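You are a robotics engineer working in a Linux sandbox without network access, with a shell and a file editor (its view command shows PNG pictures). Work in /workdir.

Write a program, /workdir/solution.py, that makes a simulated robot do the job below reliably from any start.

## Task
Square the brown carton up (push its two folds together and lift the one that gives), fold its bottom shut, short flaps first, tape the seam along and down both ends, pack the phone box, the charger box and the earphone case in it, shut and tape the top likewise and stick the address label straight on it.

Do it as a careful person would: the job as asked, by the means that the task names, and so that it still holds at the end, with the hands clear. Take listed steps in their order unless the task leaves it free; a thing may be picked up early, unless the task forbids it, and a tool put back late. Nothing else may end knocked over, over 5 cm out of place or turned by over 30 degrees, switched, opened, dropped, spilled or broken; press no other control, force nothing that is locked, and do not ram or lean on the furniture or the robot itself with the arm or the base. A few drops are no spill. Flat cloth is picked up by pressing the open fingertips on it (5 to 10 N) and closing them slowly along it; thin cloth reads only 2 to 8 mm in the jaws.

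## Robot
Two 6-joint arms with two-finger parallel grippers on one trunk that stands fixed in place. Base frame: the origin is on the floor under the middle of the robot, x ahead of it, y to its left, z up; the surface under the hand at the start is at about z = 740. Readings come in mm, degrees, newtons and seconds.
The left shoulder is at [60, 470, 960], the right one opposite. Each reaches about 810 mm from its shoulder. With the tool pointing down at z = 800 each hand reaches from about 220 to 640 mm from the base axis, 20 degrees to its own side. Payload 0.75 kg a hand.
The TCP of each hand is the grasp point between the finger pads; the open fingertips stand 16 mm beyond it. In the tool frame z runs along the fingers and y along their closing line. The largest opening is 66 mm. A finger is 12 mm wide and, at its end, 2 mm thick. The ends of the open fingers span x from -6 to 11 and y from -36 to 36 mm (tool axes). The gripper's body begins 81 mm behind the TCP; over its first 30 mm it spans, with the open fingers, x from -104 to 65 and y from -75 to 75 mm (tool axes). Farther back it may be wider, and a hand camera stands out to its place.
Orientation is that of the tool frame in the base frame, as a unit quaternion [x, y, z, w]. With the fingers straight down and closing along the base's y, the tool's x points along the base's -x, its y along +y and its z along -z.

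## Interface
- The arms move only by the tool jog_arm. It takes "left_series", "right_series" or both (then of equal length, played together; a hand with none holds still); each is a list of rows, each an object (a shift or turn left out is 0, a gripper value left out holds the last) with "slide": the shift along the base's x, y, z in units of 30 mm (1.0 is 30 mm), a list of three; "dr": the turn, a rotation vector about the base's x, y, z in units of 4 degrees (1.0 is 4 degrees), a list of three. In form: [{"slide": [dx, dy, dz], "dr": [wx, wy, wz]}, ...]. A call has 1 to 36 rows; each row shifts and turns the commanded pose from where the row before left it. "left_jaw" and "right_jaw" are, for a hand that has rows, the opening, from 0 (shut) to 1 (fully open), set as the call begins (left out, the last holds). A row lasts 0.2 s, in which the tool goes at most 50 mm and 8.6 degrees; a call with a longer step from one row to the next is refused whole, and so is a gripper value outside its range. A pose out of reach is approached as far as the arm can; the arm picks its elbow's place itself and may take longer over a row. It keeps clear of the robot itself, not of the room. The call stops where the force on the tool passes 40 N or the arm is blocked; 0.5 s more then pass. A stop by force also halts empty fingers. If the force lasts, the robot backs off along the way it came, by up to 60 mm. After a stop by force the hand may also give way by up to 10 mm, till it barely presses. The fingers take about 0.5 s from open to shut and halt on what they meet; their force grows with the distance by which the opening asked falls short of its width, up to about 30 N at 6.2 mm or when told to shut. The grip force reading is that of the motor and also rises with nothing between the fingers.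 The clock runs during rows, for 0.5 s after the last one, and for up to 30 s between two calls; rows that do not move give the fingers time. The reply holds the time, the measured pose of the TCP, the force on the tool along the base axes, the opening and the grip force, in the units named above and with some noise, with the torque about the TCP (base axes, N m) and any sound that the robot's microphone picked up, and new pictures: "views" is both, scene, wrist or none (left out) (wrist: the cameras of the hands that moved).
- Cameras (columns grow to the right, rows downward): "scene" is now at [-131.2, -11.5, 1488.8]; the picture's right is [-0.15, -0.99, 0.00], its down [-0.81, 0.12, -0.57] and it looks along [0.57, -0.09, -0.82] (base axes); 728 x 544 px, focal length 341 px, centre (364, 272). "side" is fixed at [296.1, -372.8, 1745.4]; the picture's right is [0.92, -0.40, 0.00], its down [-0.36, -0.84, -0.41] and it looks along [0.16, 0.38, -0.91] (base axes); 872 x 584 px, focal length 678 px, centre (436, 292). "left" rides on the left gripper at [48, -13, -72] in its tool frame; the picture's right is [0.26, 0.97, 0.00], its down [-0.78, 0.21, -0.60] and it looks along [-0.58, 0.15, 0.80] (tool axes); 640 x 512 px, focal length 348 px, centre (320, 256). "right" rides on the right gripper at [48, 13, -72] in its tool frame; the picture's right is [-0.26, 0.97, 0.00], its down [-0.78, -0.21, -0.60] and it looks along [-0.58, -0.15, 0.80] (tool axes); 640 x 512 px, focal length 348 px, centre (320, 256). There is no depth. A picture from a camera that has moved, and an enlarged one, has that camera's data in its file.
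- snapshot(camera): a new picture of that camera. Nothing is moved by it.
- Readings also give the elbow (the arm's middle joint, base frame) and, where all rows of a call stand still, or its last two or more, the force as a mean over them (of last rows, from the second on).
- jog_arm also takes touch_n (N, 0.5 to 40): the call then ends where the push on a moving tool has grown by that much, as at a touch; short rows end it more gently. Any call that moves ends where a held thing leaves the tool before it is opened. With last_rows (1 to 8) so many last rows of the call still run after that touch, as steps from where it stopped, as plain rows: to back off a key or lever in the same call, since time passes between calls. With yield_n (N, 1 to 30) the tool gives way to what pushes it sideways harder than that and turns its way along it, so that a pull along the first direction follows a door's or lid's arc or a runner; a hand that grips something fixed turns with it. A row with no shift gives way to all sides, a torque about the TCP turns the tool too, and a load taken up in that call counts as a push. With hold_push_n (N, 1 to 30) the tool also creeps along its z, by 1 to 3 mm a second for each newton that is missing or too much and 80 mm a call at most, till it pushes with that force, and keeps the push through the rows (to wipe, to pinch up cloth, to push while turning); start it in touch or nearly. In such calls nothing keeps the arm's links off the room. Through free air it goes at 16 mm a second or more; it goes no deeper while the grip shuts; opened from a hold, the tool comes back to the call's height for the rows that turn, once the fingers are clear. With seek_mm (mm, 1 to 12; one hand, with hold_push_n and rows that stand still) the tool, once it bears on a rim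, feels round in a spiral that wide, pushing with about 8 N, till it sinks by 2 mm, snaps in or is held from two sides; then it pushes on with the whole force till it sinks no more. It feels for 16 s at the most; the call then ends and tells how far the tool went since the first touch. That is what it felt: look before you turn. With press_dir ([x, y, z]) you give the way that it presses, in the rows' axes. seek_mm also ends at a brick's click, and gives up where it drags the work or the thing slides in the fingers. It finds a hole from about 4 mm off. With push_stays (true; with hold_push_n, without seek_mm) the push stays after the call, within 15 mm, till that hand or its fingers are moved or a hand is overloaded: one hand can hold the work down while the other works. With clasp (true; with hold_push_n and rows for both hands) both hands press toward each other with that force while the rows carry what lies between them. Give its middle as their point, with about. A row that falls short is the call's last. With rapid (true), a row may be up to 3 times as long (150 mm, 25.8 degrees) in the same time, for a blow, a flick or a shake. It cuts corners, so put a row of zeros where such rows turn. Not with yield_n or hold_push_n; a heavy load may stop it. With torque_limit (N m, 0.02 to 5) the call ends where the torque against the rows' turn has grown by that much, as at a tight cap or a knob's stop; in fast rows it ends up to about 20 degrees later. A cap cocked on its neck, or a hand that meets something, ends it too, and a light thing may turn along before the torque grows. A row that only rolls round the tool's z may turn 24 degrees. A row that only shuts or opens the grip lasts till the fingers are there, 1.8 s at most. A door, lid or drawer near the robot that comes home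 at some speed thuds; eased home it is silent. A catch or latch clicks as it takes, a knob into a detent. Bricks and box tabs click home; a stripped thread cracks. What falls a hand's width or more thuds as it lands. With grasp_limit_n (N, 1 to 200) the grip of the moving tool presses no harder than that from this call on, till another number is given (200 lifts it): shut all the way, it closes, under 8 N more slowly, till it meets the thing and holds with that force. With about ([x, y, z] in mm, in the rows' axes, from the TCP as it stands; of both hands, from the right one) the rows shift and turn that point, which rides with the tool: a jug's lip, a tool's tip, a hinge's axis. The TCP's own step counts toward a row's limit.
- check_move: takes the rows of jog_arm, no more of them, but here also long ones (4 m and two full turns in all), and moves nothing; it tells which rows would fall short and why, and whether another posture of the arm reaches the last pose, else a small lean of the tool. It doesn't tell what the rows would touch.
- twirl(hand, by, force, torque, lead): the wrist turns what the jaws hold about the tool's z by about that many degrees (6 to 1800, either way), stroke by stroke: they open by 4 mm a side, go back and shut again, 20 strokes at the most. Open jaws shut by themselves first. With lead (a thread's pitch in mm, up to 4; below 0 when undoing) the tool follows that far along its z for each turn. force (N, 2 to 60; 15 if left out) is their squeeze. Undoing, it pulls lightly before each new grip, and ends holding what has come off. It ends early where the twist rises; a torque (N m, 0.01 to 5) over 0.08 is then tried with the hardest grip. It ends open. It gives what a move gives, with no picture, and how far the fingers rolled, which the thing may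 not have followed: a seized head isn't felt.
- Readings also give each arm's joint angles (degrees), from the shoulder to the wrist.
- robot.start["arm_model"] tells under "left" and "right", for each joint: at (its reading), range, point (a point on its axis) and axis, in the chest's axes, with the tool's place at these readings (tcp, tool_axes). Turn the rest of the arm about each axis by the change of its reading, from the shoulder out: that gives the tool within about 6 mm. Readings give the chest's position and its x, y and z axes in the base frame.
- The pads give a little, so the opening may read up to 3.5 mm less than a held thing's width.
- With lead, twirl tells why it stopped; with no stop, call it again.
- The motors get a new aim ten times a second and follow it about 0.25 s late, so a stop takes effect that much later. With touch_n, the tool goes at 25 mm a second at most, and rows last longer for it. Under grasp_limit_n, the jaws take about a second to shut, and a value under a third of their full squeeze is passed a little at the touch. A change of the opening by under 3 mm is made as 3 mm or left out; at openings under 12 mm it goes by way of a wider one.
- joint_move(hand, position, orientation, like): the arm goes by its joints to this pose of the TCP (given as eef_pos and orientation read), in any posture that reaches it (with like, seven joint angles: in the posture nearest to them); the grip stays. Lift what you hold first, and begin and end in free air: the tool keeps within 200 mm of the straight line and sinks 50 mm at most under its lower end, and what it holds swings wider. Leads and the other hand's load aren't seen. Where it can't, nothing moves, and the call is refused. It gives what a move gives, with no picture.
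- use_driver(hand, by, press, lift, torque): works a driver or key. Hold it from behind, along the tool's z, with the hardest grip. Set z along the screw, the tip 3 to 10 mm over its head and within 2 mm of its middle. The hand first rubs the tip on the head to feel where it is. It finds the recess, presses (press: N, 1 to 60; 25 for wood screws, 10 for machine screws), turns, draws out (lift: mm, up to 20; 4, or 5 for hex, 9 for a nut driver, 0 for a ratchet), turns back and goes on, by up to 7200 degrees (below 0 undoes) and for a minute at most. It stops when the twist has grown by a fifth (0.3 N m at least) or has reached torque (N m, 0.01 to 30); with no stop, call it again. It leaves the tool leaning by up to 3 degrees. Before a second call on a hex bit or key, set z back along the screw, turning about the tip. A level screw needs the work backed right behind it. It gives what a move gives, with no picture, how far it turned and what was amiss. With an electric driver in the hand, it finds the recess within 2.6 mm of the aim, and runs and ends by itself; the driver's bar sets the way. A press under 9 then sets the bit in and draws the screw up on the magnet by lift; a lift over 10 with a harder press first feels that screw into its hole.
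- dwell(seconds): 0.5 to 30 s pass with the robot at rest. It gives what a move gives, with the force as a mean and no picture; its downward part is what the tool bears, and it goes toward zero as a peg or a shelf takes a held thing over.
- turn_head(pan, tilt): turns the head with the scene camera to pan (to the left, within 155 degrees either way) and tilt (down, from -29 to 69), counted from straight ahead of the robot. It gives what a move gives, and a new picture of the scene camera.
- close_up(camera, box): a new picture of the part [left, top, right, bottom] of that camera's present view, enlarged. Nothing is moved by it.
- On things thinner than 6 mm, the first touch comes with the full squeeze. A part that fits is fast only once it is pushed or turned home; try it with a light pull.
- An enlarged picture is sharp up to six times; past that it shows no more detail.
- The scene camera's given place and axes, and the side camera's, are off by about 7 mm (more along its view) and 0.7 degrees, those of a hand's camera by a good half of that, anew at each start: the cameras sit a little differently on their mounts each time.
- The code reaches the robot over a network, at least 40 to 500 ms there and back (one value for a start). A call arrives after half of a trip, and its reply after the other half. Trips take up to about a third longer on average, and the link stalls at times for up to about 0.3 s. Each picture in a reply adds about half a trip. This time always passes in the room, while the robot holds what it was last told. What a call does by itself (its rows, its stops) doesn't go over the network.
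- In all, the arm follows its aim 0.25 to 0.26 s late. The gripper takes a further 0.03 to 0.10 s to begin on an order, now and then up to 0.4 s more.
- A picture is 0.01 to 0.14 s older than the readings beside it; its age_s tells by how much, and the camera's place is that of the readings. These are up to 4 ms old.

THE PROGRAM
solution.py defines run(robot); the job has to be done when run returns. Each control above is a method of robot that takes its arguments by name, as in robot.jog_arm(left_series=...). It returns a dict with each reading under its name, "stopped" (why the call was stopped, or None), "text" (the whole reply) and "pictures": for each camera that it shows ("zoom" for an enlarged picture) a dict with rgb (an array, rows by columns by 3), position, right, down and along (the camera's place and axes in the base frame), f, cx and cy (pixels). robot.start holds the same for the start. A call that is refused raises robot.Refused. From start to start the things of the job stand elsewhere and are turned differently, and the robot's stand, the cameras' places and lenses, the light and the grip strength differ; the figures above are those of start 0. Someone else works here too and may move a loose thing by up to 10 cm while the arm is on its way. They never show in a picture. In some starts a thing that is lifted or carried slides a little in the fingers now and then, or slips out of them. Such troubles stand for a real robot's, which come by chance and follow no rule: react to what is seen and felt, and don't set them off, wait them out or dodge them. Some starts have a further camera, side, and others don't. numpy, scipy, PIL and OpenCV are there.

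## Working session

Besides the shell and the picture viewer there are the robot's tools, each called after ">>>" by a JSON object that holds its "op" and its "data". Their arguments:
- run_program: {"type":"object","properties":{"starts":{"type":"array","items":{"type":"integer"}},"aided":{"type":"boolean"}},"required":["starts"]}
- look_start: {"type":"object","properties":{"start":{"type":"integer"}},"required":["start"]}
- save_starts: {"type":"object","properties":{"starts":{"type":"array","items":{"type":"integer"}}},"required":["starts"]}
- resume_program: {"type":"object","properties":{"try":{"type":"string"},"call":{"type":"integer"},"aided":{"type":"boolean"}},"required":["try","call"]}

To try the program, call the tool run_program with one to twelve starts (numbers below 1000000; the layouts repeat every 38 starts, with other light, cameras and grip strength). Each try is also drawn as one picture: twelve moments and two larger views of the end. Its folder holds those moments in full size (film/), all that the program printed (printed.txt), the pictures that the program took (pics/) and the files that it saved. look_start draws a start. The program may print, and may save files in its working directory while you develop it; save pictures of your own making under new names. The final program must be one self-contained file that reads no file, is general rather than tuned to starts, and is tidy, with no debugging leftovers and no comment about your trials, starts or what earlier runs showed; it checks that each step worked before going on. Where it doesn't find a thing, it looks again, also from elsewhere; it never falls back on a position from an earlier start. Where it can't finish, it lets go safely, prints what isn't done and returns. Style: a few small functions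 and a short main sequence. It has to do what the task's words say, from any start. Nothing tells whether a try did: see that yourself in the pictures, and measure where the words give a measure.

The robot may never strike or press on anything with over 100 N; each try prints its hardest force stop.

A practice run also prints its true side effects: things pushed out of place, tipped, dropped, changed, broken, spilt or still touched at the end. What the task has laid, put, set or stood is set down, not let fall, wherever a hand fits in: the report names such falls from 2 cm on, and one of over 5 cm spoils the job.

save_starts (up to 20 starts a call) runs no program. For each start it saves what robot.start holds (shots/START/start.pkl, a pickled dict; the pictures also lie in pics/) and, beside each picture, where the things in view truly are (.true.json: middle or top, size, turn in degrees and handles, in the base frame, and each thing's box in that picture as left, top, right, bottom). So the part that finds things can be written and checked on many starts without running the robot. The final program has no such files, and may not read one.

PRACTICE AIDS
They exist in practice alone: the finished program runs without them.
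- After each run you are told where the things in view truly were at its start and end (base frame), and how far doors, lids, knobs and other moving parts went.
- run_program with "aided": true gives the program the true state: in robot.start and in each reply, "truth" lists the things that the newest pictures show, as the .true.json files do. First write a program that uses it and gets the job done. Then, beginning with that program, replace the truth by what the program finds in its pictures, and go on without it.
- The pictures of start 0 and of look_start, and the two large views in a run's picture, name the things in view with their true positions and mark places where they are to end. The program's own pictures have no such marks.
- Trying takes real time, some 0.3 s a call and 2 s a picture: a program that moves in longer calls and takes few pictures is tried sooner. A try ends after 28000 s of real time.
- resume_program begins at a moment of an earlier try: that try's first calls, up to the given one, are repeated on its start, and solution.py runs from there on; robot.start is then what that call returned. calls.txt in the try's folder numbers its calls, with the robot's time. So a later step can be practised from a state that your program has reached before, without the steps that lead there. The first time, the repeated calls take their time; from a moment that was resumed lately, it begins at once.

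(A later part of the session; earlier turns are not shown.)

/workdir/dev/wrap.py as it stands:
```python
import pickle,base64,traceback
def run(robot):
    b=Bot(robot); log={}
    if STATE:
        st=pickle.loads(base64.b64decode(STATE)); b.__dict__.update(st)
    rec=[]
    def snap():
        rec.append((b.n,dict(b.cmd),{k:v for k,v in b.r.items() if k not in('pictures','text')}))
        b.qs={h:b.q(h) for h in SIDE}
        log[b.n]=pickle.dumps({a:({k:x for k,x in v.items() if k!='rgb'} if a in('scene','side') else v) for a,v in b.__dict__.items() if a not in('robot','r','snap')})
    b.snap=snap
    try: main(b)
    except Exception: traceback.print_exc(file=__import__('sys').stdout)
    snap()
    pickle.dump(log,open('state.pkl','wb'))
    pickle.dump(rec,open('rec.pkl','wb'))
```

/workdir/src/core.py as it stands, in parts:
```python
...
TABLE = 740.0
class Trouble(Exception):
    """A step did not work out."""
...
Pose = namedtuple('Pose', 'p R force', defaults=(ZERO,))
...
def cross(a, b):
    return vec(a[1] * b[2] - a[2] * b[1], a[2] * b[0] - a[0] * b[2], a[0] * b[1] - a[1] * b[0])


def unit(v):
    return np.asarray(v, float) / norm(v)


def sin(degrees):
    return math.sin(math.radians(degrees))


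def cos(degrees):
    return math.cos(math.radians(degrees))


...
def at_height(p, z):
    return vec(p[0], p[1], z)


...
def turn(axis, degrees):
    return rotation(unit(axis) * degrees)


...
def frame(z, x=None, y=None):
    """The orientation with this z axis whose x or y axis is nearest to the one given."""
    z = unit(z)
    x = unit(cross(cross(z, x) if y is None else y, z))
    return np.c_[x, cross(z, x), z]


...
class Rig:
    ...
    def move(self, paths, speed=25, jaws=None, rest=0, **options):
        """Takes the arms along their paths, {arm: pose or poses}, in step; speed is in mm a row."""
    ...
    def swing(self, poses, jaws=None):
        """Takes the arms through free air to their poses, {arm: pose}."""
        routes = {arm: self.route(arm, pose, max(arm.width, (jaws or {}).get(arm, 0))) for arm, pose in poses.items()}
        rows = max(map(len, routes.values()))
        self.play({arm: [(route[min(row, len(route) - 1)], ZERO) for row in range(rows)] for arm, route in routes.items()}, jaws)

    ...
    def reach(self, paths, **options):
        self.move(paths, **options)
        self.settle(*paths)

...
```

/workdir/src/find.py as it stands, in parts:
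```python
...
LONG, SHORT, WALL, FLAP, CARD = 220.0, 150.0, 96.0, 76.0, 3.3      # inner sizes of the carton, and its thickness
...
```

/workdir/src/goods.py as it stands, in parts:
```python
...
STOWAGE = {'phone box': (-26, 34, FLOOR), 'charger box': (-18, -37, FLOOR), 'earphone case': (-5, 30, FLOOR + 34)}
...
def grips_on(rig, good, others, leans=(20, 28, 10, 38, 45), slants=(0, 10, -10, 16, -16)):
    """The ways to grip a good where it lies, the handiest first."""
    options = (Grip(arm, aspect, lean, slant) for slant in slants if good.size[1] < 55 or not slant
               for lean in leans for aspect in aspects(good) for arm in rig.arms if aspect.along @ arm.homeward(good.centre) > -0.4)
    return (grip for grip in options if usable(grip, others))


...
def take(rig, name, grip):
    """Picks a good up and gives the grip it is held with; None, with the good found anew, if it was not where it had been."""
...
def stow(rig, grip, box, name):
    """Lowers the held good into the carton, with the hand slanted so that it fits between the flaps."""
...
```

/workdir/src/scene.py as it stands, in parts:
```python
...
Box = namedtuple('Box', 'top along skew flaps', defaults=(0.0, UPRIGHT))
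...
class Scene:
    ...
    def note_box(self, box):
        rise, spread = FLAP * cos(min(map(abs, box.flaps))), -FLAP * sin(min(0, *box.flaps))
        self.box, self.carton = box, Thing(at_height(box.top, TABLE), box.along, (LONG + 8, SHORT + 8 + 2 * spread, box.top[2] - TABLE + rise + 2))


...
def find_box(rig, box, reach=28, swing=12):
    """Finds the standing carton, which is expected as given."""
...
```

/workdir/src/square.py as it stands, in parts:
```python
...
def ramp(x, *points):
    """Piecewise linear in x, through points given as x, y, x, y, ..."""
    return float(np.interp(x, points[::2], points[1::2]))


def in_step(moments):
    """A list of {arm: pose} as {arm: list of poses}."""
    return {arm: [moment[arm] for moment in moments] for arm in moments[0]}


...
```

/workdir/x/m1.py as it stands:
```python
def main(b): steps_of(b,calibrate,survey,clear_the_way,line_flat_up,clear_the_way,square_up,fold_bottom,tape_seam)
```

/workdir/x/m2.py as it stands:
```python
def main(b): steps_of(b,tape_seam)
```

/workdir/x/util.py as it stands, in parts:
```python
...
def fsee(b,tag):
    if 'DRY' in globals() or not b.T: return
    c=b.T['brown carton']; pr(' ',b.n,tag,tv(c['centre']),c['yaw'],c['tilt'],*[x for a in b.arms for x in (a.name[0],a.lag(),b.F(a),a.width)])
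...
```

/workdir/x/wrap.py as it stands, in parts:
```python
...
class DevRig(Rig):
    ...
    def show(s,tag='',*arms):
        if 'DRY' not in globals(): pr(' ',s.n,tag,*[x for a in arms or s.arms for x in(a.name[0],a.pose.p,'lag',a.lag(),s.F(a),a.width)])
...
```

```bash
cd /workdir && cat x/util.py; cat mk.py; cat dry.py; cat x/load.py; cat x/f1.py x/f2.py x/p1.py x/p3.py x/p4.py x/l0.py x/l1.py
```

```text
from scipy.optimize import least_squares
import pickle,base64,traceback,sys,io,time
DEV=[]
def tv(x): return np.array(x,float)
def fmt(x):
    if isinstance(x,(np.ndarray,tuple,list)): return '['+' '.join(fmt(v) for v in x)+']'
    return str(round(x)) if isinstance(x,(float,np.floating)) else str(x)
def pr(*a): print(' '.join(map(fmt,a)))
def true_flat(b):
    w=b.T['back wall']; a=level(yaw_of(w['axis'])-90)
    return at_height(tv(w['centre'])+a*75,TABLE),a
def true_box(b):
    c=b.T['brown carton']; f=tv(c['centre']); t=level(c['yaw']); th=b.T['left wall']['now']
    w=cross(Z,t); s=np.sign((tv(b.T['back wall']['centre'])-f)@w)
    m=f+s*w*76.6*sin(th)+t*75*cos(th)
    if t@(b.scene.box.along if b.scene.box else vec(-.3,1,0))<0: t=-t
    return at_height(m,TABLE),t,cross(Z,t)
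def true_flaps(b):
    c,t,w=true_box(b); end='bottom' if b.T['left bottom flap']['pivot'][2]>b.T['left top flap']['pivot'][2] else 'top'
    F=[b.T[f'{h} {end} flap'] for h in('left','right','front','back') if f'{h} {end} flap' in b.T]
    return [max(F,key=lambda f:unit(at_height(tv(f['pivot'])-c,0))@d)['now'] for d in(t,w,-t,-w)]
def flaps(b,tag='',*a):
    if 'DRY' in globals() or not b.T: return
    c,t,w=true_box(b); pr(' ',b.n,tag,true_flaps(b),'th',b.T['left wall']['now'],(c+b.gauge)[:2],yaw_of(t),*a,*[x for a in b.arms if a.pose.p[2]<1000 for x in(a.name[0],np.c_[t,w,Z].T@a.lag(),norm(b.F(a)))])
TN={'label':'address label','tape gun':'blue tape gun'}
def true_thing(T,k):
    t=T[TN.get(k,k)]; L,W,H=t['size']; return Thing(at_height(t['centre'],TABLE),level(t['yaw']+90*(W>L)),SIZES.get(k))
def true_scene(T):
    class B: pass
    B.T=T; lead=T.get('yellow test lead',{'centre':[325,386]})['centre']; s=Scene(); s.edge,s.mat=max(235,lead[0]-90),lead[1]-121
    s.goods={k:true_thing(T,k) for k in STOWAGE}; s.label=true_thing(T,'label'); s.carton=Thing(*true_flat(B),(370,248,12))
    g=T.get('blue tape gun',{'centre':[470,-500,769],'yaw':0}); G=turn(Z,g['yaw']); s.gun=Pose(tv(g['centre'])+G@vec(141.5,-50.5,0),G)
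    return s
def true_gun(b,G0):
    t=b.T['blue tape gun']; c=tv(t['centre']); h=tv(t['handles'][0])
    def res(w):
        G=Rotation.from_rotvec(w).as_matrix()@G0; hz=math.hypot(G[0,0],G[1,0])
        return np.r_[c+G@vec(-93.8,-16.9,0)-h,2*(math.degrees(math.acos(np.clip(G[2,2],-1,1)))-t['tilt']),2*hz*wrap(yaw_of(G[:,0])-t['yaw']),w*10]
    G=Rotation.from_rotvec(least_squares(res,np.zeros(3)).x).as_matrix()@G0
    return Pose(c+G@vec(141.5,-50.5,0)+b.gauge,G)
def gsee(b,tag,box,end=None):
    if 'DRY' in globals() or not b.T: return
    h=b.right; g=true_gun(b,h.pose.R); c,t,w=true_box(b); B=np.c_[t,w,Z]; c=c+b.gauge; c0=b.dev.setdefault(round(box.top[2]),c)
    pr(' ',b.n,tag,'r',B.T@(g.p-at_height(c,box.top[2]+2)),'al',yaw_of((-g.R[2,0],-g.R[:,0]@t)),'lag',B.T@h.lag(),'box',(B.T@(c-c0))[:2],' '.join(b.dev.pop('news',[])))
def fsee(b,tag):
    if 'DRY' in globals() or not b.T: return
    c=b.T['brown carton']; pr(' ',b.n,tag,tv(c['centre']),c['yaw'],c['tilt'],*[x for a in b.arms for x in (a.name[0],a.lag(),b.F(a),a.width)])
def psee(b,tag,name,box,arm):
    if 'DRY' in globals() or not b.T: return
    g=b.T[name]; c,t,w=true_box(b); B=np.c_[t,-w,Z]
    pr(' ',b.n,tag,name[:5],B.T@(tv(g['centre'])-c+TABLE*Z),'tilt',g['tilt'],'box',(B.T@(c+b.gauge-box.top))[:2],true_flaps(b),'lag',B.T@arm.lag(),arm.width)
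def lsee(b,tag,zoom=True):
    if 'DRY' in globals() or not b.T: return
    t=b.T['address label']; L=b.left
    pr(' ',b.n,tag,tv(t['centre'])+b.gauge,t['yaw'],t['tilt'],t['foot_top_z'],'tip',L.pose.p,'lag',L.lag(),L.width,*b.dev.pop('news',[]))
def pack(v):
    s=v.shot; return dict(s.picture,rgb=cv2.imencode('.png',v.rgb)[1],cam=s.camera.name,joints=s.joints,width=s.width,limbs=s.limbs)
def keep(b,tag,views,**k):
    if 'DRY' not in globals(): pickle.dump(dict(k,views=[pack(v) for v in views],T=dict(b.T),gauge=b.gauge,errors={c.name:c.errors for c in(b.head,b.left.camera,b.right.camera)}),open(f'v{b.n:03d}_{tag}.pkl','wb'))
def hook(f):
    name=f.__name__[1:]; old=globals()[name]; globals()[name]=lambda *a,**k:f(old,*a,**k)
if 'DRY' not in globals():
    @hook
    def _refine(old,views,*a,**k):
        m=old(views,*a,**k); b=DEV[0]
        if b.last is None or b.last[0] is not views or m.score>b.last[1].score or len(m.values)==8: b.last=views,m
        return m
    @hook
    def _match_gun(old,views,gun):
        m=old(views,gun); b=DEV[0]; e=[]
        if b.T:
            f=slipped(gun,m.values); g=true_gun(b,f.R); c,t,_=true_box(b); R=turn(Z,wrap(yaw_of(b.scene.box.along)-yaw_of(t))); g=Pose(at_height(b.scene.box.top,TABLE)+R@(g.p-b.gauge-c),R@g.R); e=['e',g.R.T@(f.p-g.p)]
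            keep(b,'gun',views,args=(gun,g,0))
        pr(b.n,'gun',m.values,m.score*100,*e); return m
    def thing_err(b,k):
        s=b.scene; t=s.label if k=='label' else s.goods.get(k) or Thing(s.gun.p-s.gun.R@vec(141.5,-50.5,0),s.gun.R[:,0],0)
        if TN.get(k,k) not in b.T: return ''
        g=true_thing(b.T,k); e=at_height(t.centre-g.centre,0)
        if k=='phone box' and not b.gauge.any(): b.gauge=e; pr('gauge',e)
        return np.r_[(e-b.gauge)[:2],wrap(yaw_of(t.along)-yaw_of(g.along),180)]
    @hook
    def _find(old,b,k,near=None):
        try: old(b,k,near)
        except Trouble: keep(b,k[:4],b.last[0]); raise
        e=thing_err(b,k); vs,m=b.last
        if len(e) and abs(e).max()>4 or len(vs)>1 or m.score<SURE[k]+.06: pr(b.n,'find',k,e,m.score*100,len(vs)); keep(b,k[:4],vs)
    @hook
    def _confirm(old,b,arm,k,*a):
        r=old(b,arm,k,*a); pr(b.n,'confirm',k[:4],arm.name[0],r,thing_err(b,k),b.last[1].score*100); keep(b,'c'+k[:4],b.last[0],args=a); return r
    @hook
    def _find_flat(old,b):
        f=old(b); pr(b.n,'flat',f.centre[:2],yaw_of(f.along),b.last[1].score*100,*(['e',(f.centre-true_flat(b)[0]-b.gauge)[:2],wrap(yaw_of(f.along)-yaw_of(true_flat(b)[1]))] if b.T else [])); return f
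    @hook
    def _find_tube(old,b,flat):
        try: r=old(b,flat)
        finally: keep(b,'tube',b.last[0],args=(flat,))
        c=b.T.get('brown carton'); pr(b.n,'tube',r[0][:2],yaw_of(r[1]),r[2],b.last[1].score*100,*(['true',(c['centre']+b.gauge)[:2],c['yaw']+180,b.T['left wall']['now']] if c else [])); return r
    @hook
    def _match_box(old,views,box,*a,**k):
        m=old(views,box,*a,**k); b=DEV[0]; v=m.values; keep(b,'box',views,args=(box,*a)); e=[]
        if b.T: c,t,w=true_box(b); e=['e',(v[:2]-(c+b.gauge)[:2]),wrap(v[2]-yaw_of(t)),'th',b.T['left wall']['now'],v[4:]-true_flaps(b)]
        pr(b.n,'box',v[:2],v[2],v[3],v[4:],m.score*100,*e); return m
def steps_of(b,*fs):
    for f in fs:
        if 'DRY' not in globals(): print(f'== {b.n} {f.__name__} {b.r["time"]:.0f}s')
        f(b)
#!/usr/bin/env python3
# mk.py [run:call] experiment.py : all of src/ + x/util.py + experiment + harness
import sys,pickle,base64,glob,py_compile,os
os.chdir('/workdir'); a=sys.argv[1:]; st=''
if ':' in a[0]:
    r,c=a.pop(0).split(':'); r,_,s=r.partition('_'); d=glob.glob(f'runs/{int(r):03d}_start{s or "*"}')[0]
    log=pickle.load(open(d+'/state.pkl','rb')); c=int(c) if c else max(log)
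    st=base64.b64encode(log[c]).decode(); print(d,c)
src=[f'src/{n}.py' for n in open('src/ORDER').read().split()]
open('solution.py','w').write(''.join(open(f).read()+'\n' for f in src+['x/util.py']+a)+f'STATE={st!r}\n'+open('x/wrap.py').read())
py_compile.compile('solution.py',doraise=True)
os.system('python3 dry.py')
#!/usr/bin/env python3
"""kinematic dry run of solution.py (ideal arms, ideal perception): dry.py [layouts]"""
import sys,io,contextlib,pickle,os,traceback
os.chdir('/workdir'); sys.path.insert(0,'.'); from tab import truth
G={'__name__':'sol','DRY':True}; exec(compile(open('solution.py').read(),'solution.py','exec'),G); globals().update({k:v for k,v in G.items() if k[0]!='_'})
exec(open('x/fake.py').read())
play=Rig.play; warn={}
def fake(s,tracks,jaws=None,**k):
    for arm,t in tracks.items():
        Q=np.array([q for q,f in t])
        if Q[:,4].min()<11 or Q[:,2].min()<44 or abs(Q[:,[3,5]]).max()>163:
            f=sys._getframe()
            while f.f_code.co_name in('fake','play','move','swing','reach','grip','settle','feel','retire','go','roll'): f=f.f_back
            warn.setdefault(f'{arm.name[0]} {f.f_code.co_name}',f'{Q[:,2].min():.0f}/{Q[:,4].min():.0f}/{abs(Q[:,[3,5]]).max():.0f}')
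    play(s,tracks,jaws,**k)
    for arm in s.arms: arm.joints=arm.goal
    for arm,w in (jaws or {}).items():
        arm.width=min(w,66); f=sys._getframe()
        while f and f.f_code.co_name not in('take','take_gun','take_label'): f=f.f_back
        if f and not w: arm.width=f.f_locals.get('width',21 if 'gun' in f.f_code.co_name else 0)
Rig.play=fake
for n in map(int,sys.argv[1:] or [25]):
    d=pickle.load(open(f'shots/{n}/start.pkl','rb')); T={k.replace('brown carton ',''):v for k,v in truth(n).items()}; warn.clear()
    if 'back wall' not in T: c=T['brown carton']; T['back wall']={'axis':level(c['yaw']-90),'centre':tv(c['centre'])+150*level(c['yaw'])}
    W.clear(); W['scene']=true_scene(T)
    class Fake:
        class Refused(Exception): pass
        start=d
        def __getattr__(s,n): return lambda **k: dict(stopped=None,text='',pictures=dict(d['pictures'],zoom=d['pictures']['scene']))
    try: run(Fake()); r='ok'
    except Exception as e: r=repr(e)+' '+' < '.join(f'{f.name}:{f.lineno}' for f in traceback.extract_tb(e.__traceback__)[:2:-1] if f.name not in('<lambda>','steps_of'))
    print('dry',n,r,DEV[0].n,*[f'({k} {v})' for k,v in warn.items()],flush=True)
import sys,pickle,io,glob,types,numpy as np
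G={'__name__':'sol','DRY':1}
exec(''.join(open(f'/workdir/src/{n}.py').read()+'\n' for n in open('/workdir/src/ORDER').read().split())+open('/workdir/x/util.py').read()+'STATE=""\n'+open('/workdir/x/wrap.py').read(),G)
globals().update({k:v for k,v in G.items() if k!='__name__'})
def rec(run,s="*"): return Unp(open(glob.glob(f"/workdir/runs/{run:03d}_start{s}")[0]+"/rec.pkl","rb")).load()
sys.modules['<run_path>']=types.ModuleType('<run_path>')
def states(run,s="*"):
    log=pickle.load(open(glob.glob(f"/workdir/runs/{run:03d}_start{s}")[0]+"/state.pkl","rb"))
    return {n:Unp(io.BytesIO(v)).load() for n,v in log.items()}
def jac(a,q):
    t0=a.tcp(q); J=[]
    for i in range(6):
        t=a.tcp(q+0.01*np.eye(6)[i]); J.append(np.r_[(t.p-t0.p)/1000,np.radians(turn_between(t0.R,t.R))]/np.radians(0.01))
    return np.array(J)
END='bottom'
def main(b):
    for s in (270,90): break_crease(b,the_box(b),Box(at_height(spot(b),912),SEAM),s)
    fold_long_flaps(b,the_box(b))
END='bottom'
def main(b):
    box=the_box(b); w=np.cross(Z,box.along)
    for i in range(7):
        b.move({arm:shifted(arm.target,w*arm.side*7+Z*(4 if i<2 else 0),w*arm.side*min(3,max(0,i-1))) for arm in b.arms},speed=7); flaps(b,i,END)
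        if i in (3,6): b.zoom(box.top+30*Z,200)
    b.zoom(box.top+30*Z,200,'side')
def leaning(toward, lean, x=None, y=None):
    """Fingers down, the hand tipped toward this horizontal direction."""
    return frame(-Z*cos(lean)-toward*sin(lean), x=x, y=y)
def drag(b,goal,ga):
    L,R=b.arms; c,a=true_flat(b); n=np.cross(a,Z)
    RL=leaning(Y,35,x=-Y); RR=leaning(-Y,15,x=-X)
    def P(c,a,z,f=0,d=ZERO): 
        n=np.cross(a,Z); F=(-Z+d*.4)*f
        return {L:Pose(c+a*140-n*20+Z*z,RL,F),R:Pose(c-a*120+Z*z,RR,F)}
    d=unit(goal-c)
    b.move(P(c,a,90),jaws={L:0,R:0}); b.move(P(c,a,14),speed=15); b.move(P(c,a,14,4),speed=10); b.show('press')
    b.move(P(goal,ga,14,4,d),speed=12); b.show('dragged'); b.move(P(goal,ga,14)); b.move(P(goal,ga,70)); print(true_flat(b))
def main(b):
    L,R=b.arms
    b.call('turn_head',pan=-20,tilt=55)
    drag(b,vec(375,-170,TABLE),Y)
    c,a=true_flat(b)
    if 'DRY' in globals(): c=vec(375,-170,TABLE)
    n=np.cross(a,Z); F0=c+a*185
    def left(th,out=0,z=0,f=ZERO): return Pose(F0+a*(7+out)+Z*z,leaning(a,np.interp(th,(20,80),(12,40)),x=-a),f)
    def corner(th): return F0-a*(220+150*cos(th))+Z*(150*sin(th))
    def right(th,out=0,z=0,f=ZERO):
        lean=np.interp(th,(10,90,125),(-8,20,25)); Rr=leaning(a,lean,x=a)
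        return Pose(corner(th)-Rr[:,0]*(8+out)+Z*z,Rr,f)
    b.move({L:left(0,15,60),R:right(0,15,60)},jaws={L:44,R:44})
    b.reach({L:left(0,15,12),R:right(0,15,12)},speed=15)
    b.move({L:left(0,15,0,-3*Z),R:right(0,15,0,-3*Z)},speed=6); b.show('down'); b.zoom(corner(0),90)
    zl,zr=-L.lag()[2],-R.lag()[2]
    b.move({L:left(0,0,zl,-2*Z-a*6),R:right(0,0,zr,-1*Z+a*6)},speed=4); b.show('touch'); b.carton()
    b.move({L:left(0,0,zl,-2*Z-a*14),R:right(0,0,zr,a*14)},speed=4); b.show('squeeze'); b.carton()
    for th in (8,16,25,40,55,70,85):
        d=unit(F0-corner(th)); f=np.interp(th,(10,40,90),(16,10,6))
        b.move({L:left(th,0,zl,-2*Z-a*f*(d@a)),R:right(th,0,zr,d*f)},speed=8); b.show(th); b.carton()
        if th in(25,55,85): b.zoom(corner(th),130)
def main(b):
    L,R=b.arms
    c,a=true_flat(b); n=np.cross(a,Z); F0=c+a*185
    def ramp(th,*pts): return float(np.interp(th,pts[::2],pts[1::2]))
    def P(th,f,out=0,up=0,dn=0):
        w=-a*cos(th)+Z*sin(th); nl=a*sin(th)+Z*cos(th)
        s=ramp(th,65,0,100,55); ll=ramp(th,40,35,90,45,125,57)
        pl=F0+Z*3+w*s+a*4+nl*ramp(th,65,0,100,2)
        K=F0-a*220+w*150+Z*4
        RR=leaning(-a,ramp(th,8,40,45,17,85,15,125,-15),x=-a)
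        pr=K+RR[:,0]*8+RR[:,2]*ramp(th,45,0,85,18)+Z*ramp(th,0,-1,10,-3,40,0)
        d=unit(pl-K); d=unit(d+a*ramp(th,0,5,15,0))
        return {L:Pose(pl+a*out+Z*up,leaning(a,ll,x=-n),-a*f*(d@a)-Z*(dn+ramp(th,60,2,80,0)*(f>0))),R:Pose(pr-a*out+Z*up,RR,d*f-Z*dn)}
    b.move(P(0,0,15,60),jaws={L:0,R:44}); b.move(P(0,0,15,13),speed=15); b.move(P(0,0,15,0,4),speed=6); b.show('down')
    b.move(P(0,10,0,0,2),speed=4)
    last=0
    for th in (6,20,45,70,90,110,125):
        ths=np.linspace(last,th,4)[1:]; last=th
        S=[P(t,ramp(t,6,15,30,11,60,8)) for t in ths]
        b.move({k:[s[k] for s in S] for k in b.arms},speed=8); b.show(th); b.carton()
        if th in(45,90,125): b.zoom(F0-a*120+Z*100,220)
    for i in range(2): b.wait(30); b.carton('wait')
    b.show()
    S=[P(t,ramp(t,95,0,125,6)) for t in (115,105,95,90)]
    b.move({k:[s[k] for s in S] for k in b.arms},speed=8); b.carton('back')
    b.move(P(90,0,40,20)); b.carton('free'); b.wait(10); b.carton()
def main(b):
    c,a=true_flat(b); squeeze_open(b,c,a)
END='top'
def main(b):
    L,R=b.arms; box=the_box(b,838,102); t=box.along
    b.swing({R:Pose(box.top-t*215+Z*-10,leaning(-t,25,x=-t)),L:Pose(box.top+t*215+Z*-10,leaning(t,25,x=t))},jaws={L:66,R:66})
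    b.call('snapshot',camera='left'); b.call('snapshot',camera='right')
    b.retire()
    l=tv(b.T['address label']['centre']); print(b.T['address label'])
    b.swing({L:Pose(l+vec(-110,0,0),frame(X*cos(20)-Z*sin(20),x=Y))})
    b.call('snapshot',camera='left'); print(b.T['address label'])
END='top'
def main(b):
    box=the_box(b,838,102); l=b.T['address label']; lab=Thing(at_height(l['centre'],TABLE),level(l['yaw']+90),(114,76,75))
    stick_label(b,take_label(b,lab,box),box)
```

```bash
cd /workdir && cat > src/flip.py <<'EOF'
# ---------------------------------------------------------------- turning over

FORK = 44.0     # the opening with which a hand takes an upright edge of the carton


def turn_over(rig):
    """Takes the carton by two opposite upright edges, rolls it over their diagonal and sets it down again."""
    box = rig.scene.box
    far = cross(box.along, Z)
    corner, bisector = box.along * (LONG / 2 + CARD) + far * (SHORT / 2 + CARD), unit(box.along + far)
    start, high, end = box.top[2] - 58, TABLE + 225, TABLE + 60

    def hands(height, part, force=0.0, out=0.0):
        R, pitch = turn(corner, -180 * part), ramp(part, 0, 28, 1, -35)
        return {arm: Pose(at_height(box.top, height) + R @ (corner - bisector * (FORK / 2 - out)) * arm.side,
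                          R @ frame(-unit(corner) * arm.side * cos(pitch) - Z * sin(pitch), x=Z), -R @ unit(corner) * arm.side * force)
                for arm in rig.arms}

    rig.swing(hands(start + 40, 0, out=60), jaws={arm: FORK for arm in rig.arms})
    rig.reach(hands(start, 0, out=15)); rig.show('near')
    rig.move(in_step([hands(start, 0), hands(start, 0, 7)]), speed=6, rest=2); fsee(rig,'clasp')
    rig.move(in_step([hands(high, part, 7) for part in np.linspace(0, 1, 13)] + [hands(end + 20, 1, 7)]), speed=12); fsee(rig,'low')
    rig.move(hands(end - 4, 1, 7), speed=6); fsee(rig,'down')
    rig.move(in_step([hands(end, 1), hands(end + 5, 1, out=45), hands(end + 120, 1, out=70)]), speed=12); fsee(rig,'free')
    box = Box(at_height(box.top, TABLE + CARD / 2 + WALL), turn(corner, 180) @ box.along)
    rig.scene.note_box(box)
    find_box(rig, box, 40, 16)
EOF
cat >> src/goods.py <<'EOF'


def pack(rig):
    scene = rig.scene
    for name in STOWAGE:
        for _ in range(4):
            others = [good for other, good in scene.goods.items() if other != name] + scene.feeder + [scene.carton]
            grip = next(grips_on(rig, scene.goods[name], others, (28, 20, 38)), None)
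            if not grip:
                raise Trouble(f'the {name} is out of reach')
            grip = take(rig, name, grip)
            if grip:
                stow(rig, grip, scene.box, name)
                find_box(rig, scene.box)
                break
        else:
            raise Trouble(f'the {name} cannot be picked up')
EOF
sed -i 's/^def pack(v):/def packed(v):/; s/views=\[pack(v) for/views=[packed(v) for/' x/util.py
echo "def main(b): steps_of(b,calibrate,survey,clear_the_way,line_flat_up,clear_the_way,square_up,fold_bottom,tape_seam,turn_over,spread_long_flaps,pack,fold_top,tape_seam)" > x/m1.py
./mk.py x/m1.py && time DROOP=25 ./dry.py $(seq 0 37)
```

```text
dry 25 ok 371 (r spread_long_flaps 101/36/163)
dry 0 ok 370 (r <lambda> 43/95/70) (r spread_long_flaps 101/36/163)
dry 1 ok 356 (r <lambda> 43/95/70) (r spread_long_flaps 101/36/163)
dry 2 ok 356 (r <lambda> 43/95/70) (r spread_long_flaps 101/36/163)
dry 3 ok 369 (r <lambda> 43/95/70) (r spread_long_flaps 101/36/163)
dry 4 ok 343 (r <lambda> 43/95/70) (r spread_long_flaps 101/36/163)
dry 5 ok 356 (r <lambda> 43/95/70) (r spread_long_flaps 101/36/163)
dry 6 ok 372 (r <lambda> 43/95/70) (r spread_long_flaps 101/36/163)
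dry 7 ok 343 (r <lambda> 43/95/70) (r spread_long_flaps 101/36/163)
dry 8 ok 382 (r <lambda> 43/95/70) (r spread_long_flaps 101/36/163)
dry 9 ok 343 (r <lambda> 43/95/70) (r spread_long_flaps 101/36/163)
dry 10 ok 343 (r <lambda> 43/95/70) (r spread_long_flaps 101/36/163)
dry 11 ok 356 (r <lambda> 43/95/70) (r spread_long_flaps 101/36/163)
dry 12 ok 369 (r <lambda> 43/95/70) (r spread_long_flaps 101/36/163)
dry 13 ok 356 (r <lambda> 43/95/70) (r spread_long_flaps 101/36/163)
dry 14 ok 371 (r <lambda> 43/95/70) (r spread_long_flaps 101/36/163)
dry 15 ok 356 (r <lambda> 43/95/70) (r spread_long_flaps 101/36/163)
dry 16 ok 357 (r spread_long_flaps 101/36/163) (r <lambda> 42/85/63)
dry 17 ok 356 (r <lambda> 43/95/70) (r spread_long_flaps 101/36/163)
dry 18 ok 356 (r <lambda> 43/95/70) (r spread_long_flaps 101/36/163)
dry 19 Trouble('the right hand cannot reach [313.  16. 824.]') solve:195 < move:315 < go:1665 < finish:1702 < tape_seam:1726 339 (l push_short_flaps 44/58/10) (r tape_seam 37/56/46) (r climb 42/83/49)
dry 20 ok 356 (r <lambda> 43/95/70) (r spread_long_flaps 101/36/163)
dry 21 ok 370 (r <lambda> 43/95/70) (r spread_long_flaps 101/36/163)
dry 22 ok 369 (r <lambda> 43/95/70) (r spread_long_flaps 101/36/163)
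dry 23 ok 343 (r <lambda> 43/95/70) (r spread_long_flaps 101/36/163)
dry 24 ok 369 (r <lambda> 43/95/70) (r spread_long_flaps 101/36/163)
dry 25 ok 371 (r spread_long_flaps 101/36/163) (r <lambda> 42/85/63)
dry 26 ok 361 (r <lambda> 43/95/70) (r spread_long_flaps 101/36/163)
dry 27 ok 371 (r spread_long_flaps 101/36/163) (r <lambda> 42/85/63)
dry 28 ok 372 (r spread_long_flaps 101/36/163) (r <lambda> 39/88/66)
dry 29 ok 370 (r spread_long_flaps 101/36/163)
dry 30 ok 369 (r <lambda> 43/95/70) (r spread_long_flaps 101/36/163)
dry 31 ok 343 (r <lambda> 43/95/70) (r spread_long_flaps 101/36/163)
dry 32 ok 357 (r spread_long_flaps 101/36/163) (r <lambda> 39/88/66)
dry 33 ok 343 (r <lambda> 43/95/70) (r spread_long_flaps 101/36/163)
dry 34 ok 383 (r <lambda> 43/95/70) (r spread_long_flaps 101/36/163)
dry 35 ok 389 (r take_gun 103/30/167) (r spread_long_flaps 101/36/163)
dry 36 ok 369 (r <lambda> 43/95/70) (r spread_long_flaps 101/36/163)
dry 37 ok 374 (r <lambda> 43/95/70) (r spread_long_flaps 101/36/163)
real	5m14.467s
user	5m14.108s
sys	0m0.123s
```

```bash
cd /workdir && echo "def main(b): find(b,'earphone case'); steps_of(b,turn_over,spread_long_flaps,pack)" > x/m2.py && ./mk.py 115: x/m2.py
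```

```text
dry 25 Trouble('the charger box is out of reach') pack:1338 313 (r spread_long_flaps 103/30/166)
runs/115_start0 279
```

>>> {"op": "resume_program", "data": {"try": "115_start0", "call": 279, "aided": true}}

```text
start 0: the program ran to its end; ended at 839 s after 111 calls; force stops 0; side effects: none; picture: runs/116_start0/film.png
truly, at the start (base frame, mm): phone box middle [328.0, 123.0, 757.0], turned -90.0 degrees; brown carton inside top [450.0, -99.0, 818.0], turned -128.0 degrees; charger box middle [413.0, 190.0, 757.0], turned -1.0 degrees; earphone case middle [442.0, 81.0, 752.0], turned -47.0 degrees; address label middle [587.0, 176.0, 815.0], turned -54.0 degrees; brown carton back bottom flap middle [323.0, -190.0, 751.0], turned to 0.0 degrees (shut 90.0, open 0.0); brown carton back wall middle [391.0, -243.0, 751.0], turned to 178.0 degrees (shut 90.0, open 0.0); brown carton front bottom flap middle [415.0, -72.0, 742.0], turned to 0.0 degrees (shut 90.0, open 0.0); brown carton left bottom flap middle [440.0, -47.0, 748.0], turned to 0.0 degrees (shut 90.0, open 0.0); brown carton left wall middle [505.0, -98.0, 748.0], turned to 2.0 degrees (shut 90.0, open 0.0); brown carton back top flap middle [459.0, -296.0, 751.0], turned to 0.0 degrees (shut 90.0, open 0.0); brown carton front top flap middle [551.0, -178.0, 742.0], turned to 0.0 degrees (shut 90.0, open 0.0); brown carton left top flap middle [570.0, -148.0, 748.0], turned to 0.0 degrees (shut 90.0, open 0.0); yellow test lead middle [325.0, 386.0, 743.0]; label feeder middle [608.0, 192.0, 777.0], turned -54.0 degrees; white test lead middle [430.0, 389.0, 742.0]
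truly, at the end (base frame, mm): brown carton middle [313.0, -137.0, 790.0], turned 140.0 degrees; phone box middle [411.0, -69.0, 764.0], turned -44.0 degrees; brown carton inside top [362.0, -79.0, 748.0], turned 140.0 degrees; charger box middle [350.0, -118.0, 763.0], turned 49.0 degrees; earphone case middle [386.0, -58.0, 792.0], turned -41.0 degrees; address label middle [587.0, 176.0, 815.0], turned -54.0 degrees; yellow banana plug middle [303.0, 533.0, 746.0], turned 0.0 degrees; yellow banana plug middle [347.0, 533.0, 746.0], turned 0.0 degrees; white usb plug middle [408.0, 531.0, 744.0], turned 0.0 degrees; yellow test lead middle [325.0, 386.0, 743.0]; white usb plug middle [452.0, 531.0, 744.0], turned 0.0 degrees; white test lead middle [430.0, 389.0, 742.0]; brown carton front top flap middle [300.0, -152.0, 871.0], turned to -29.7 degrees (shut 90.0, open 0.0); blue tape gun middle [537.0, -454.0, 769.0], turned 15.0 degrees
truly, parts that move: brown carton back bottom flap turns from 90 (shut) to 0 (open) degrees: 0 at the start, 0 to 90.5 on the way, 90.3 at the end; brown carton back wall turns from 90 (shut) to 0 (open) degrees: 178 at the start, 92.6 to 178 on the way, 92.6 at the end; brown carton front bottom flap turns from 90 (shut) to 0 (open) degrees: 0 at the start, 0 to 90.4 on the way, 90.2 at the end; brown carton left bottom flap turns from 90 (shut) to 0 (open) degrees: 0 at the start, 0 to 91.6 on the way, 89.9 at the end; brown carton left wall turns from 90 (shut) to 0 (open) degrees: 2 at the start, 2 to 87.4 on the way, 87.4 at the end; brown carton back top flap turns from 90 (shut) to 0 (open) degrees: 0 at the start, -65 to 3 on the way, -31.2 at the end; brown carton front top flap turns from 90 (shut) to 0 (open) degrees: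 0 at the start, -59.2 to 0.3 on the way, -29.7 at the end; brown carton left top flap turns from 90 (shut) to 0 (open) degrees: 0 at the start, 0 to 0 on the way, 0 at the end
280 find earphone case [-2 -4 -4] 34 1
== 280 turn_over 615s
  285 near l [340 18 854] lag [2 2 0] [-1 -2 3] 44 r [392 -237 851] lag [4 1 3] [2 0 3] 44
  286 clasp [422 -47 864] 137 90 l [0 0 3] [-6 12 2] 45 r [-7 5 1] [1 -8 2] 45
  288 low [290 -75 804] 68 89 l [-2 1 1] [-3 10 3] 45 r [3 2 5] [-4 -10 4] 45
  289 down [292 -75 790] 69 90 l [-3 1 -5] [-7 14 10] 46 r [-1 1 -1] [-5 -12 8] 45
  290 free [292 -74 790] 69 90 l [1 1 -3] [3 -2 -5] 44 r [-1 0 1] [1 1 -5] 44
292 box [370 -111] 67 2 [0 -1 0 3] 37 e [-6 -3] -2 th 87 [0 -1 0 2]
== 292 spread_long_flaps 656s
  299 drawn [0 -1 0 1] th 87 [372 -84] 139 r [0 1 0] 8
  309 drawn [0 -1 0 0] th 87 [373 -84] 139 l [3 0 -7] 16 r [0 2 -1] 6
  310 bent [0 -59 0 -65] th 87 [370 -83] 139 l [2 5 -2] 13 r [-2 1 -1] 6
315 box [366 -85] 138 2 [0 -30 1 -32] 50 e [-6 -1] -1 th 87 [0 0 1 -1]
== 315 pack 705s
317 confirm phon l True [2 1 -1] 38
322 confirm phon l True [2 4 -2] 29
  336 0 phone [-23 11 879] tilt 4 box [-4 5] [0 -30 0 -31] lag [2 -1 0] 57
  337 in phone [-33 29 775] tilt 14 box [-4 5] [0 -30 0 -31] lag [0 4 -3] 57
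  339 out phone [-33 31 764] tilt 3 box [-4 5] [0 -30 0 -31] lag [0 2 1] 66
341 box [366 -85] 137 2 [0 -30 1 -32] 47 e [-6 0] -2 th 87 [0 0 1 -1]
343 confirm char l True [3 -2 -1] 41
348 confirm char l True [2 0 -1] 28
  359 0 charg [-20 -9 880] tilt 4 box [-4 4] [0 -30 0 -31] lag [1 -1 -2] 48
  360 in charg [-22 -38 774] tilt 16 box [-4 4] [0 -30 0 -31] lag [-1 2 -3] 48
  362 out charg [-20 -38 763] tilt 4 box [-5 2] [0 -30 0 -31] lag [-1 4 -1] 58
364 box [365 -88] 138 2 [0 -30 1 -32] 47 e [-6 -1] -2 th 87 [0 0 1 -1]
366 confirm earp l True [-1 -2 -3] 33
371 confirm earp l True [-1 -2 0] 42
  385 0 earph [-19 9 878] tilt 13 box [-4 5] [0 -30 0 -31] lag [2 0 -6] 59
  386 in earph [-9 30 802] tilt 22 box [-4 5] [0 -30 0 -31] lag [2 0 -4] 59
  388 out earph [-9 31 792] tilt 3 box [-4 5] [0 -30 0 -31] lag [-1 -2 -1] 66
390 box [365 -88] 138 3 [0 -30 1 -32] 46 e [-6 -1] -2 th 87 [0 0 1 -1]
```

View /workdir/runs/116_start0/film.png

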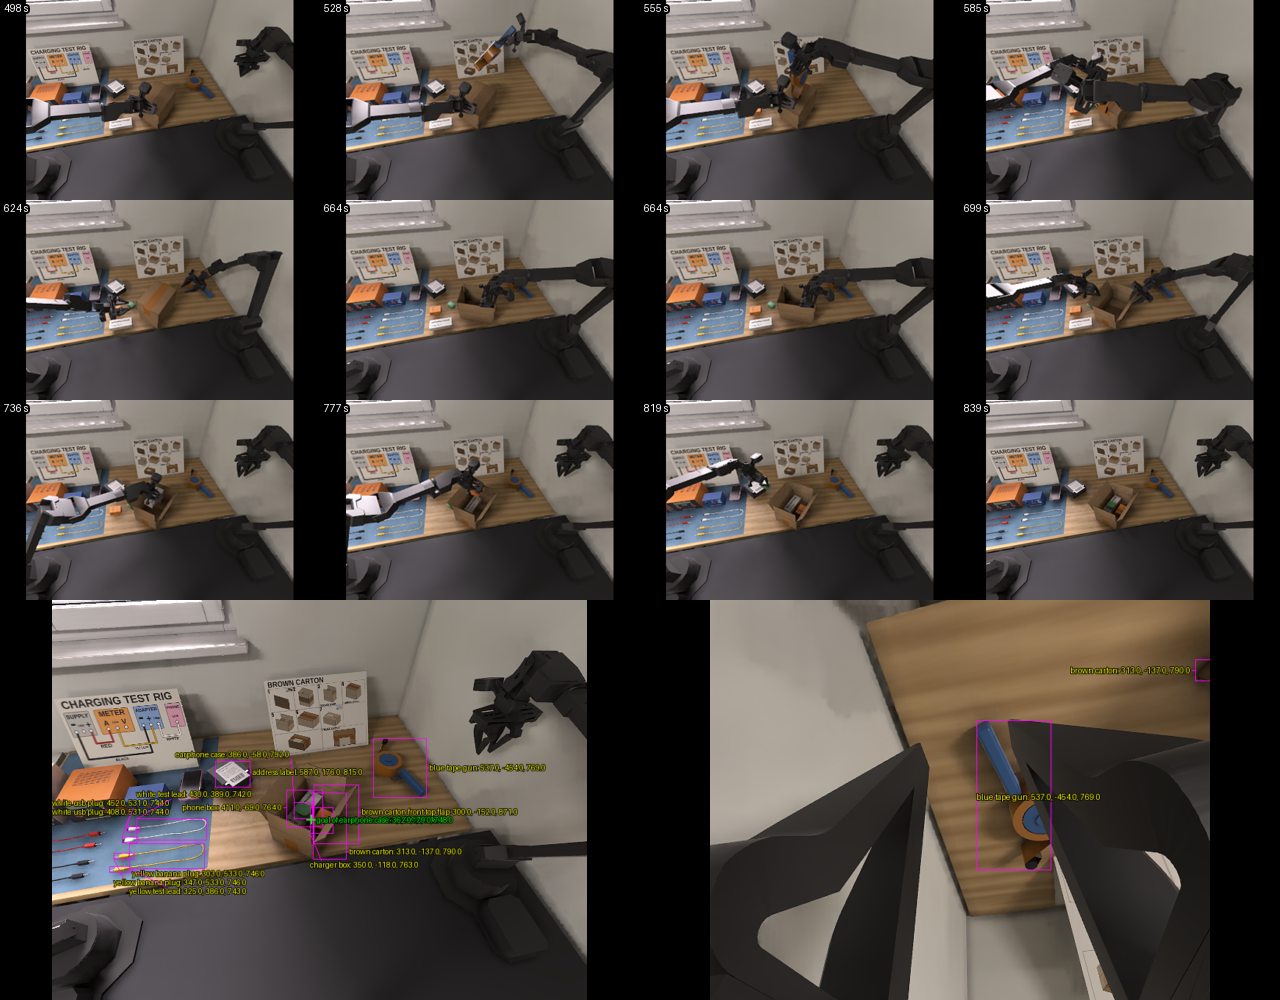

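```bash
cd /workdir && echo "def main(b): steps_of(b,fold_top,tape_seam)" > x/m2.py && DROOP=27 ./mk.py 116: x/m2.py
```

```text
dry 25 ok 514
runs/116_start0 390
```

>>> {"op": "resume_program", "data": {"try": "116_start0", "call": 390, "aided": true}}

```text
start 0: the program ran to its end; ended at 1082 s after 103 calls; force stops 1, the hardest at 40 N; side effects: post carton back is still touched; post carton back top is still touched; post gun is still touched; picture: runs/117_start0/film.png
truly, at the start (base frame, mm): phone box middle [328.0, 123.0, 757.0], turned -90.0 degrees; brown carton inside top [450.0, -99.0, 818.0], turned -128.0 degrees; charger box middle [413.0, 190.0, 757.0], turned -1.0 degrees; earphone case middle [442.0, 81.0, 752.0], turned -47.0 degrees; address label middle [587.0, 176.0, 815.0], turned -54.0 degrees; brown carton back bottom flap middle [323.0, -190.0, 751.0], turned to 0.0 degrees (shut 90.0, open 0.0); brown carton back wall middle [391.0, -243.0, 751.0], turned to 178.0 degrees (shut 90.0, open 0.0); brown carton front bottom flap middle [415.0, -72.0, 742.0], turned to 0.0 degrees (shut 90.0, open 0.0); brown carton left bottom flap middle [440.0, -47.0, 748.0], turned to 0.0 degrees (shut 90.0, open 0.0); brown carton left wall middle [505.0, -98.0, 748.0], turned to 2.0 degrees (shut 90.0, open 0.0); brown carton back top flap middle [459.0, -296.0, 751.0], turned to 0.0 degrees (shut 90.0, open 0.0); brown carton front top flap middle [551.0, -178.0, 742.0], turned to 0.0 degrees (shut 90.0, open 0.0); brown carton left top flap middle [570.0, -148.0, 748.0], turned to 0.0 degrees (shut 90.0, open 0.0); yellow test lead middle [325.0, 386.0, 743.0]; label feeder middle [608.0, 192.0, 777.0],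 turned -54.0 degrees; white test lead middle [430.0, 389.0, 742.0]
truly, at the end (base frame, mm): brown carton middle [320.0, -160.0, 790.0], turned 149.0 degrees; phone box middle [406.0, -78.0, 764.0], turned -35.0 degrees; charger box middle [354.0, -136.0, 763.0], turned 58.0 degrees; earphone case middle [380.0, -71.0, 792.0], turned -32.0 degrees; address label middle [587.0, 176.0, 815.0], turned -54.0 degrees; brown carton right top flap middle [294.0, -54.0, 831.0], turned to 95.2 degrees (shut 90.0, open 0.0); blue tape gun middle [582.0, -232.0, 826.0], turned 149.0 degrees; brown carton back top flap middle [378.0, -52.0, 861.0], turned to 53.7 degrees (shut 90.0, open 0.0); brown carton right wall middle [261.0, -35.0, 790.0], turned to 87.5 degrees (shut 90.0, open 0.0); brown carton back wall middle [394.0, -26.0, 790.0], turned to 92.5 degrees (shut 90.0, open 0.0); brown carton right bottom flap middle [295.0, -54.0, 746.0], turned to 91.2 degrees (shut 90.0, open 0.0); brown carton front top flap middle [336.0, -134.0, 861.0], turned to 53.1 degrees (shut 90.0, open 0.0); brown carton back bottom flap middle [374.0, -58.0, 742.0], turned to 90.0 degrees (shut 90.0, open 0.0); brown carton left top flap middle [419.0, -133.0, 835.0], turned to 88.8 degrees (shut 90.0, open 0.0); brown carton front bottom flap middle [340.0, -128.0, 742.0], turned to 90.0 degrees (shut 90.0, open 0.0); brown carton left bottom flap middle [419.0, -133.0, 745.0], turned to 89.7 degrees (shut 90.0, open 0.0)
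truly, parts that move: brown carton back bottom flap turns from 90 (shut) to 0 (open) degrees: 0 at the start, 0 to 90.4 on the way, 90 at the end; brown carton back wall turns from 90 (shut) to 0 (open) degrees: 178 at the start, 92.5 to 178 on the way, 92.5 at the end; brown carton front bottom flap turns from 90 (shut) to 0 (open) degrees: 0 at the start, 0 to 90.3 on the way, 90 at the end; brown carton left bottom flap turns from 90 (shut) to 0 (open) degrees: 0 at the start, 0 to 91.6 on the way, 89.7 at the end; brown carton left wall turns from 90 (shut) to 0 (open) degrees: 2 at the start, 2 to 87.5 on the way, 87.5 at the end; brown carton back top flap turns from 90 (shut) to 0 (open) degrees: 0 at the start, -65 to 90.5 on the way, 53.7 at the end; brown carton front top flap turns from 90 (shut) to 0 (open) degrees: 0 at the start, -29.7 to 90.3 on the way, 53.1 at the end; brown carton left top flap turns from 90 (shut) to 0 (open) degrees: 0 at the start, 0 to 132.4 on the way, 88.8 at the end
== 390 fold_top 838s
  397 bent [57 -30 0 -31] th 87 [373 -84] 138 3 r [1 1 -3] 8
402 box [366 -85] 136 2 [27 -30 1 -32] 47 e [-6 -1] -2 th 87 [0 0 1 -1]
  407 bent [27 -30 55 -31] th 87 [380 -84] 139 3 r [1 2 0] 7
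412 box [373 -86] 138 2 [27 -30 27 -31] 45 e [-7 0] -1 th 87 [0 0 0 0]
  418 level [103 -30 86 -31] th 87 [380 -85] 139 l [-5 1 10] 12 r [4 -2 0] 7
  424 deep [156 -30 128 -31] th 87 [379 -84] 140 l [2 6 -1] 9 r [3 3 1] 8
428 box [373 -85] 138 2 [95 -30 80 -31] 48 e [-6 -1] -2 th 87 [0 0 0 0]
  434 held [95 -30 94 -31] th 87 [379 -84] 140 r [4 -2 -2] 6
  441 bent [95 -30 96 53] th 87 [379 -86] 140 2 l [0 -2 0] 14 r [2 -3 1] 3
  450 42 [95 -30 97 29] th 87 [370 -102] 148 l [-4 -3 4] 8 r [1 -3 1] 3
  451 66 [95 -30 97 52] th 87 [369 -103] 149 l [0 4 0] 13 r [1 -3 2] 2
  452 90 [95 -30 97 90] th 87 [369 -103] 149 l [2 0 -3] 15 r [1 -3 2] 2
  458 18 [95 34 91 90] th 87 [369 -103] 149 l [2 1 -4] 20 r [4 -2 2] 13
  459 54 [95 65 91 90] th 87 [369 -103] 149 l [2 1 -4] 20 r [2 -2 4] 11
  460 90 [95 90 91 90] th 87 [369 -103] 149 l [2 1 -4] 20 r [3 0 0] 12
  469 across [95 90 90 54] th 87 [369 -103] 149 l [4 11 2] 27 r [3 -1 0] 12
472 box [362 -103] 147 4 [95 98 102 101] 36 e [-7 0] -2 th 87 [0 45 13 47]
== 472 tape_seam 1044s
474 confirm tape r True [-19 -4 -2] 41
  481 gripped r [494 -495 750] lag [0 0 1] [-5 0 4] 22
486 gun [0 27 -2 6 0 1] 30 e [-1 -4 3]
489 gun [0 0 0 1 -1 0] 25 e [0 -4 1]
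STOP 493 stopped in row 4 (right hand): the force on the tool passed its limit at 40 N (the readings are from after the
FAIL 493 Trouble('stopped in row 4 (right hand): the force on the tool passed its limit at 40 N (the readings are from after the stop); the commanded pose is now the measured one') move:317 < go:1665 < climb:1683 < tape_seam:1724 < main:1952
  493 end l [324 -29 842] lag [0 0 0] [-1 0 1] 66 r [464 -177 766] lag [0 0 0] [-15 -2 0] 22
```

```bash
cd /workdir && ls runs/117_start0/pics | tail -12; python3 - <<'EOF'
from PIL import Image
import glob
fs=sorted(glob.glob('/workdir/runs/117_start0/pics/*zoom*.png'))
print(fs[-4:])
ims=[Image.open(f).resize((560,418)) for f in fs[-4:-1]]
W=Image.new('RGB',(560*3,418))
for i,im in enumerate(ims): W.paste(im,(560*i,0))
W.save('/workdir/tmp/a.png')
EOF
```

```text
529_zoom.json
529_zoom.png
532_right.json
532_right.png
543_zoom.json
543_zoom.png
544_left.json
544_left.png
546_zoom.json
546_zoom.png
547_left.json
547_left.png
['/workdir/runs/117_start0/pics/484_zoom.png', '/workdir/runs/117_start0/pics/529_zoom.png', '/workdir/runs/117_start0/pics/543_zoom.png', '/workdir/runs/117_start0/pics/546_zoom.png']
```

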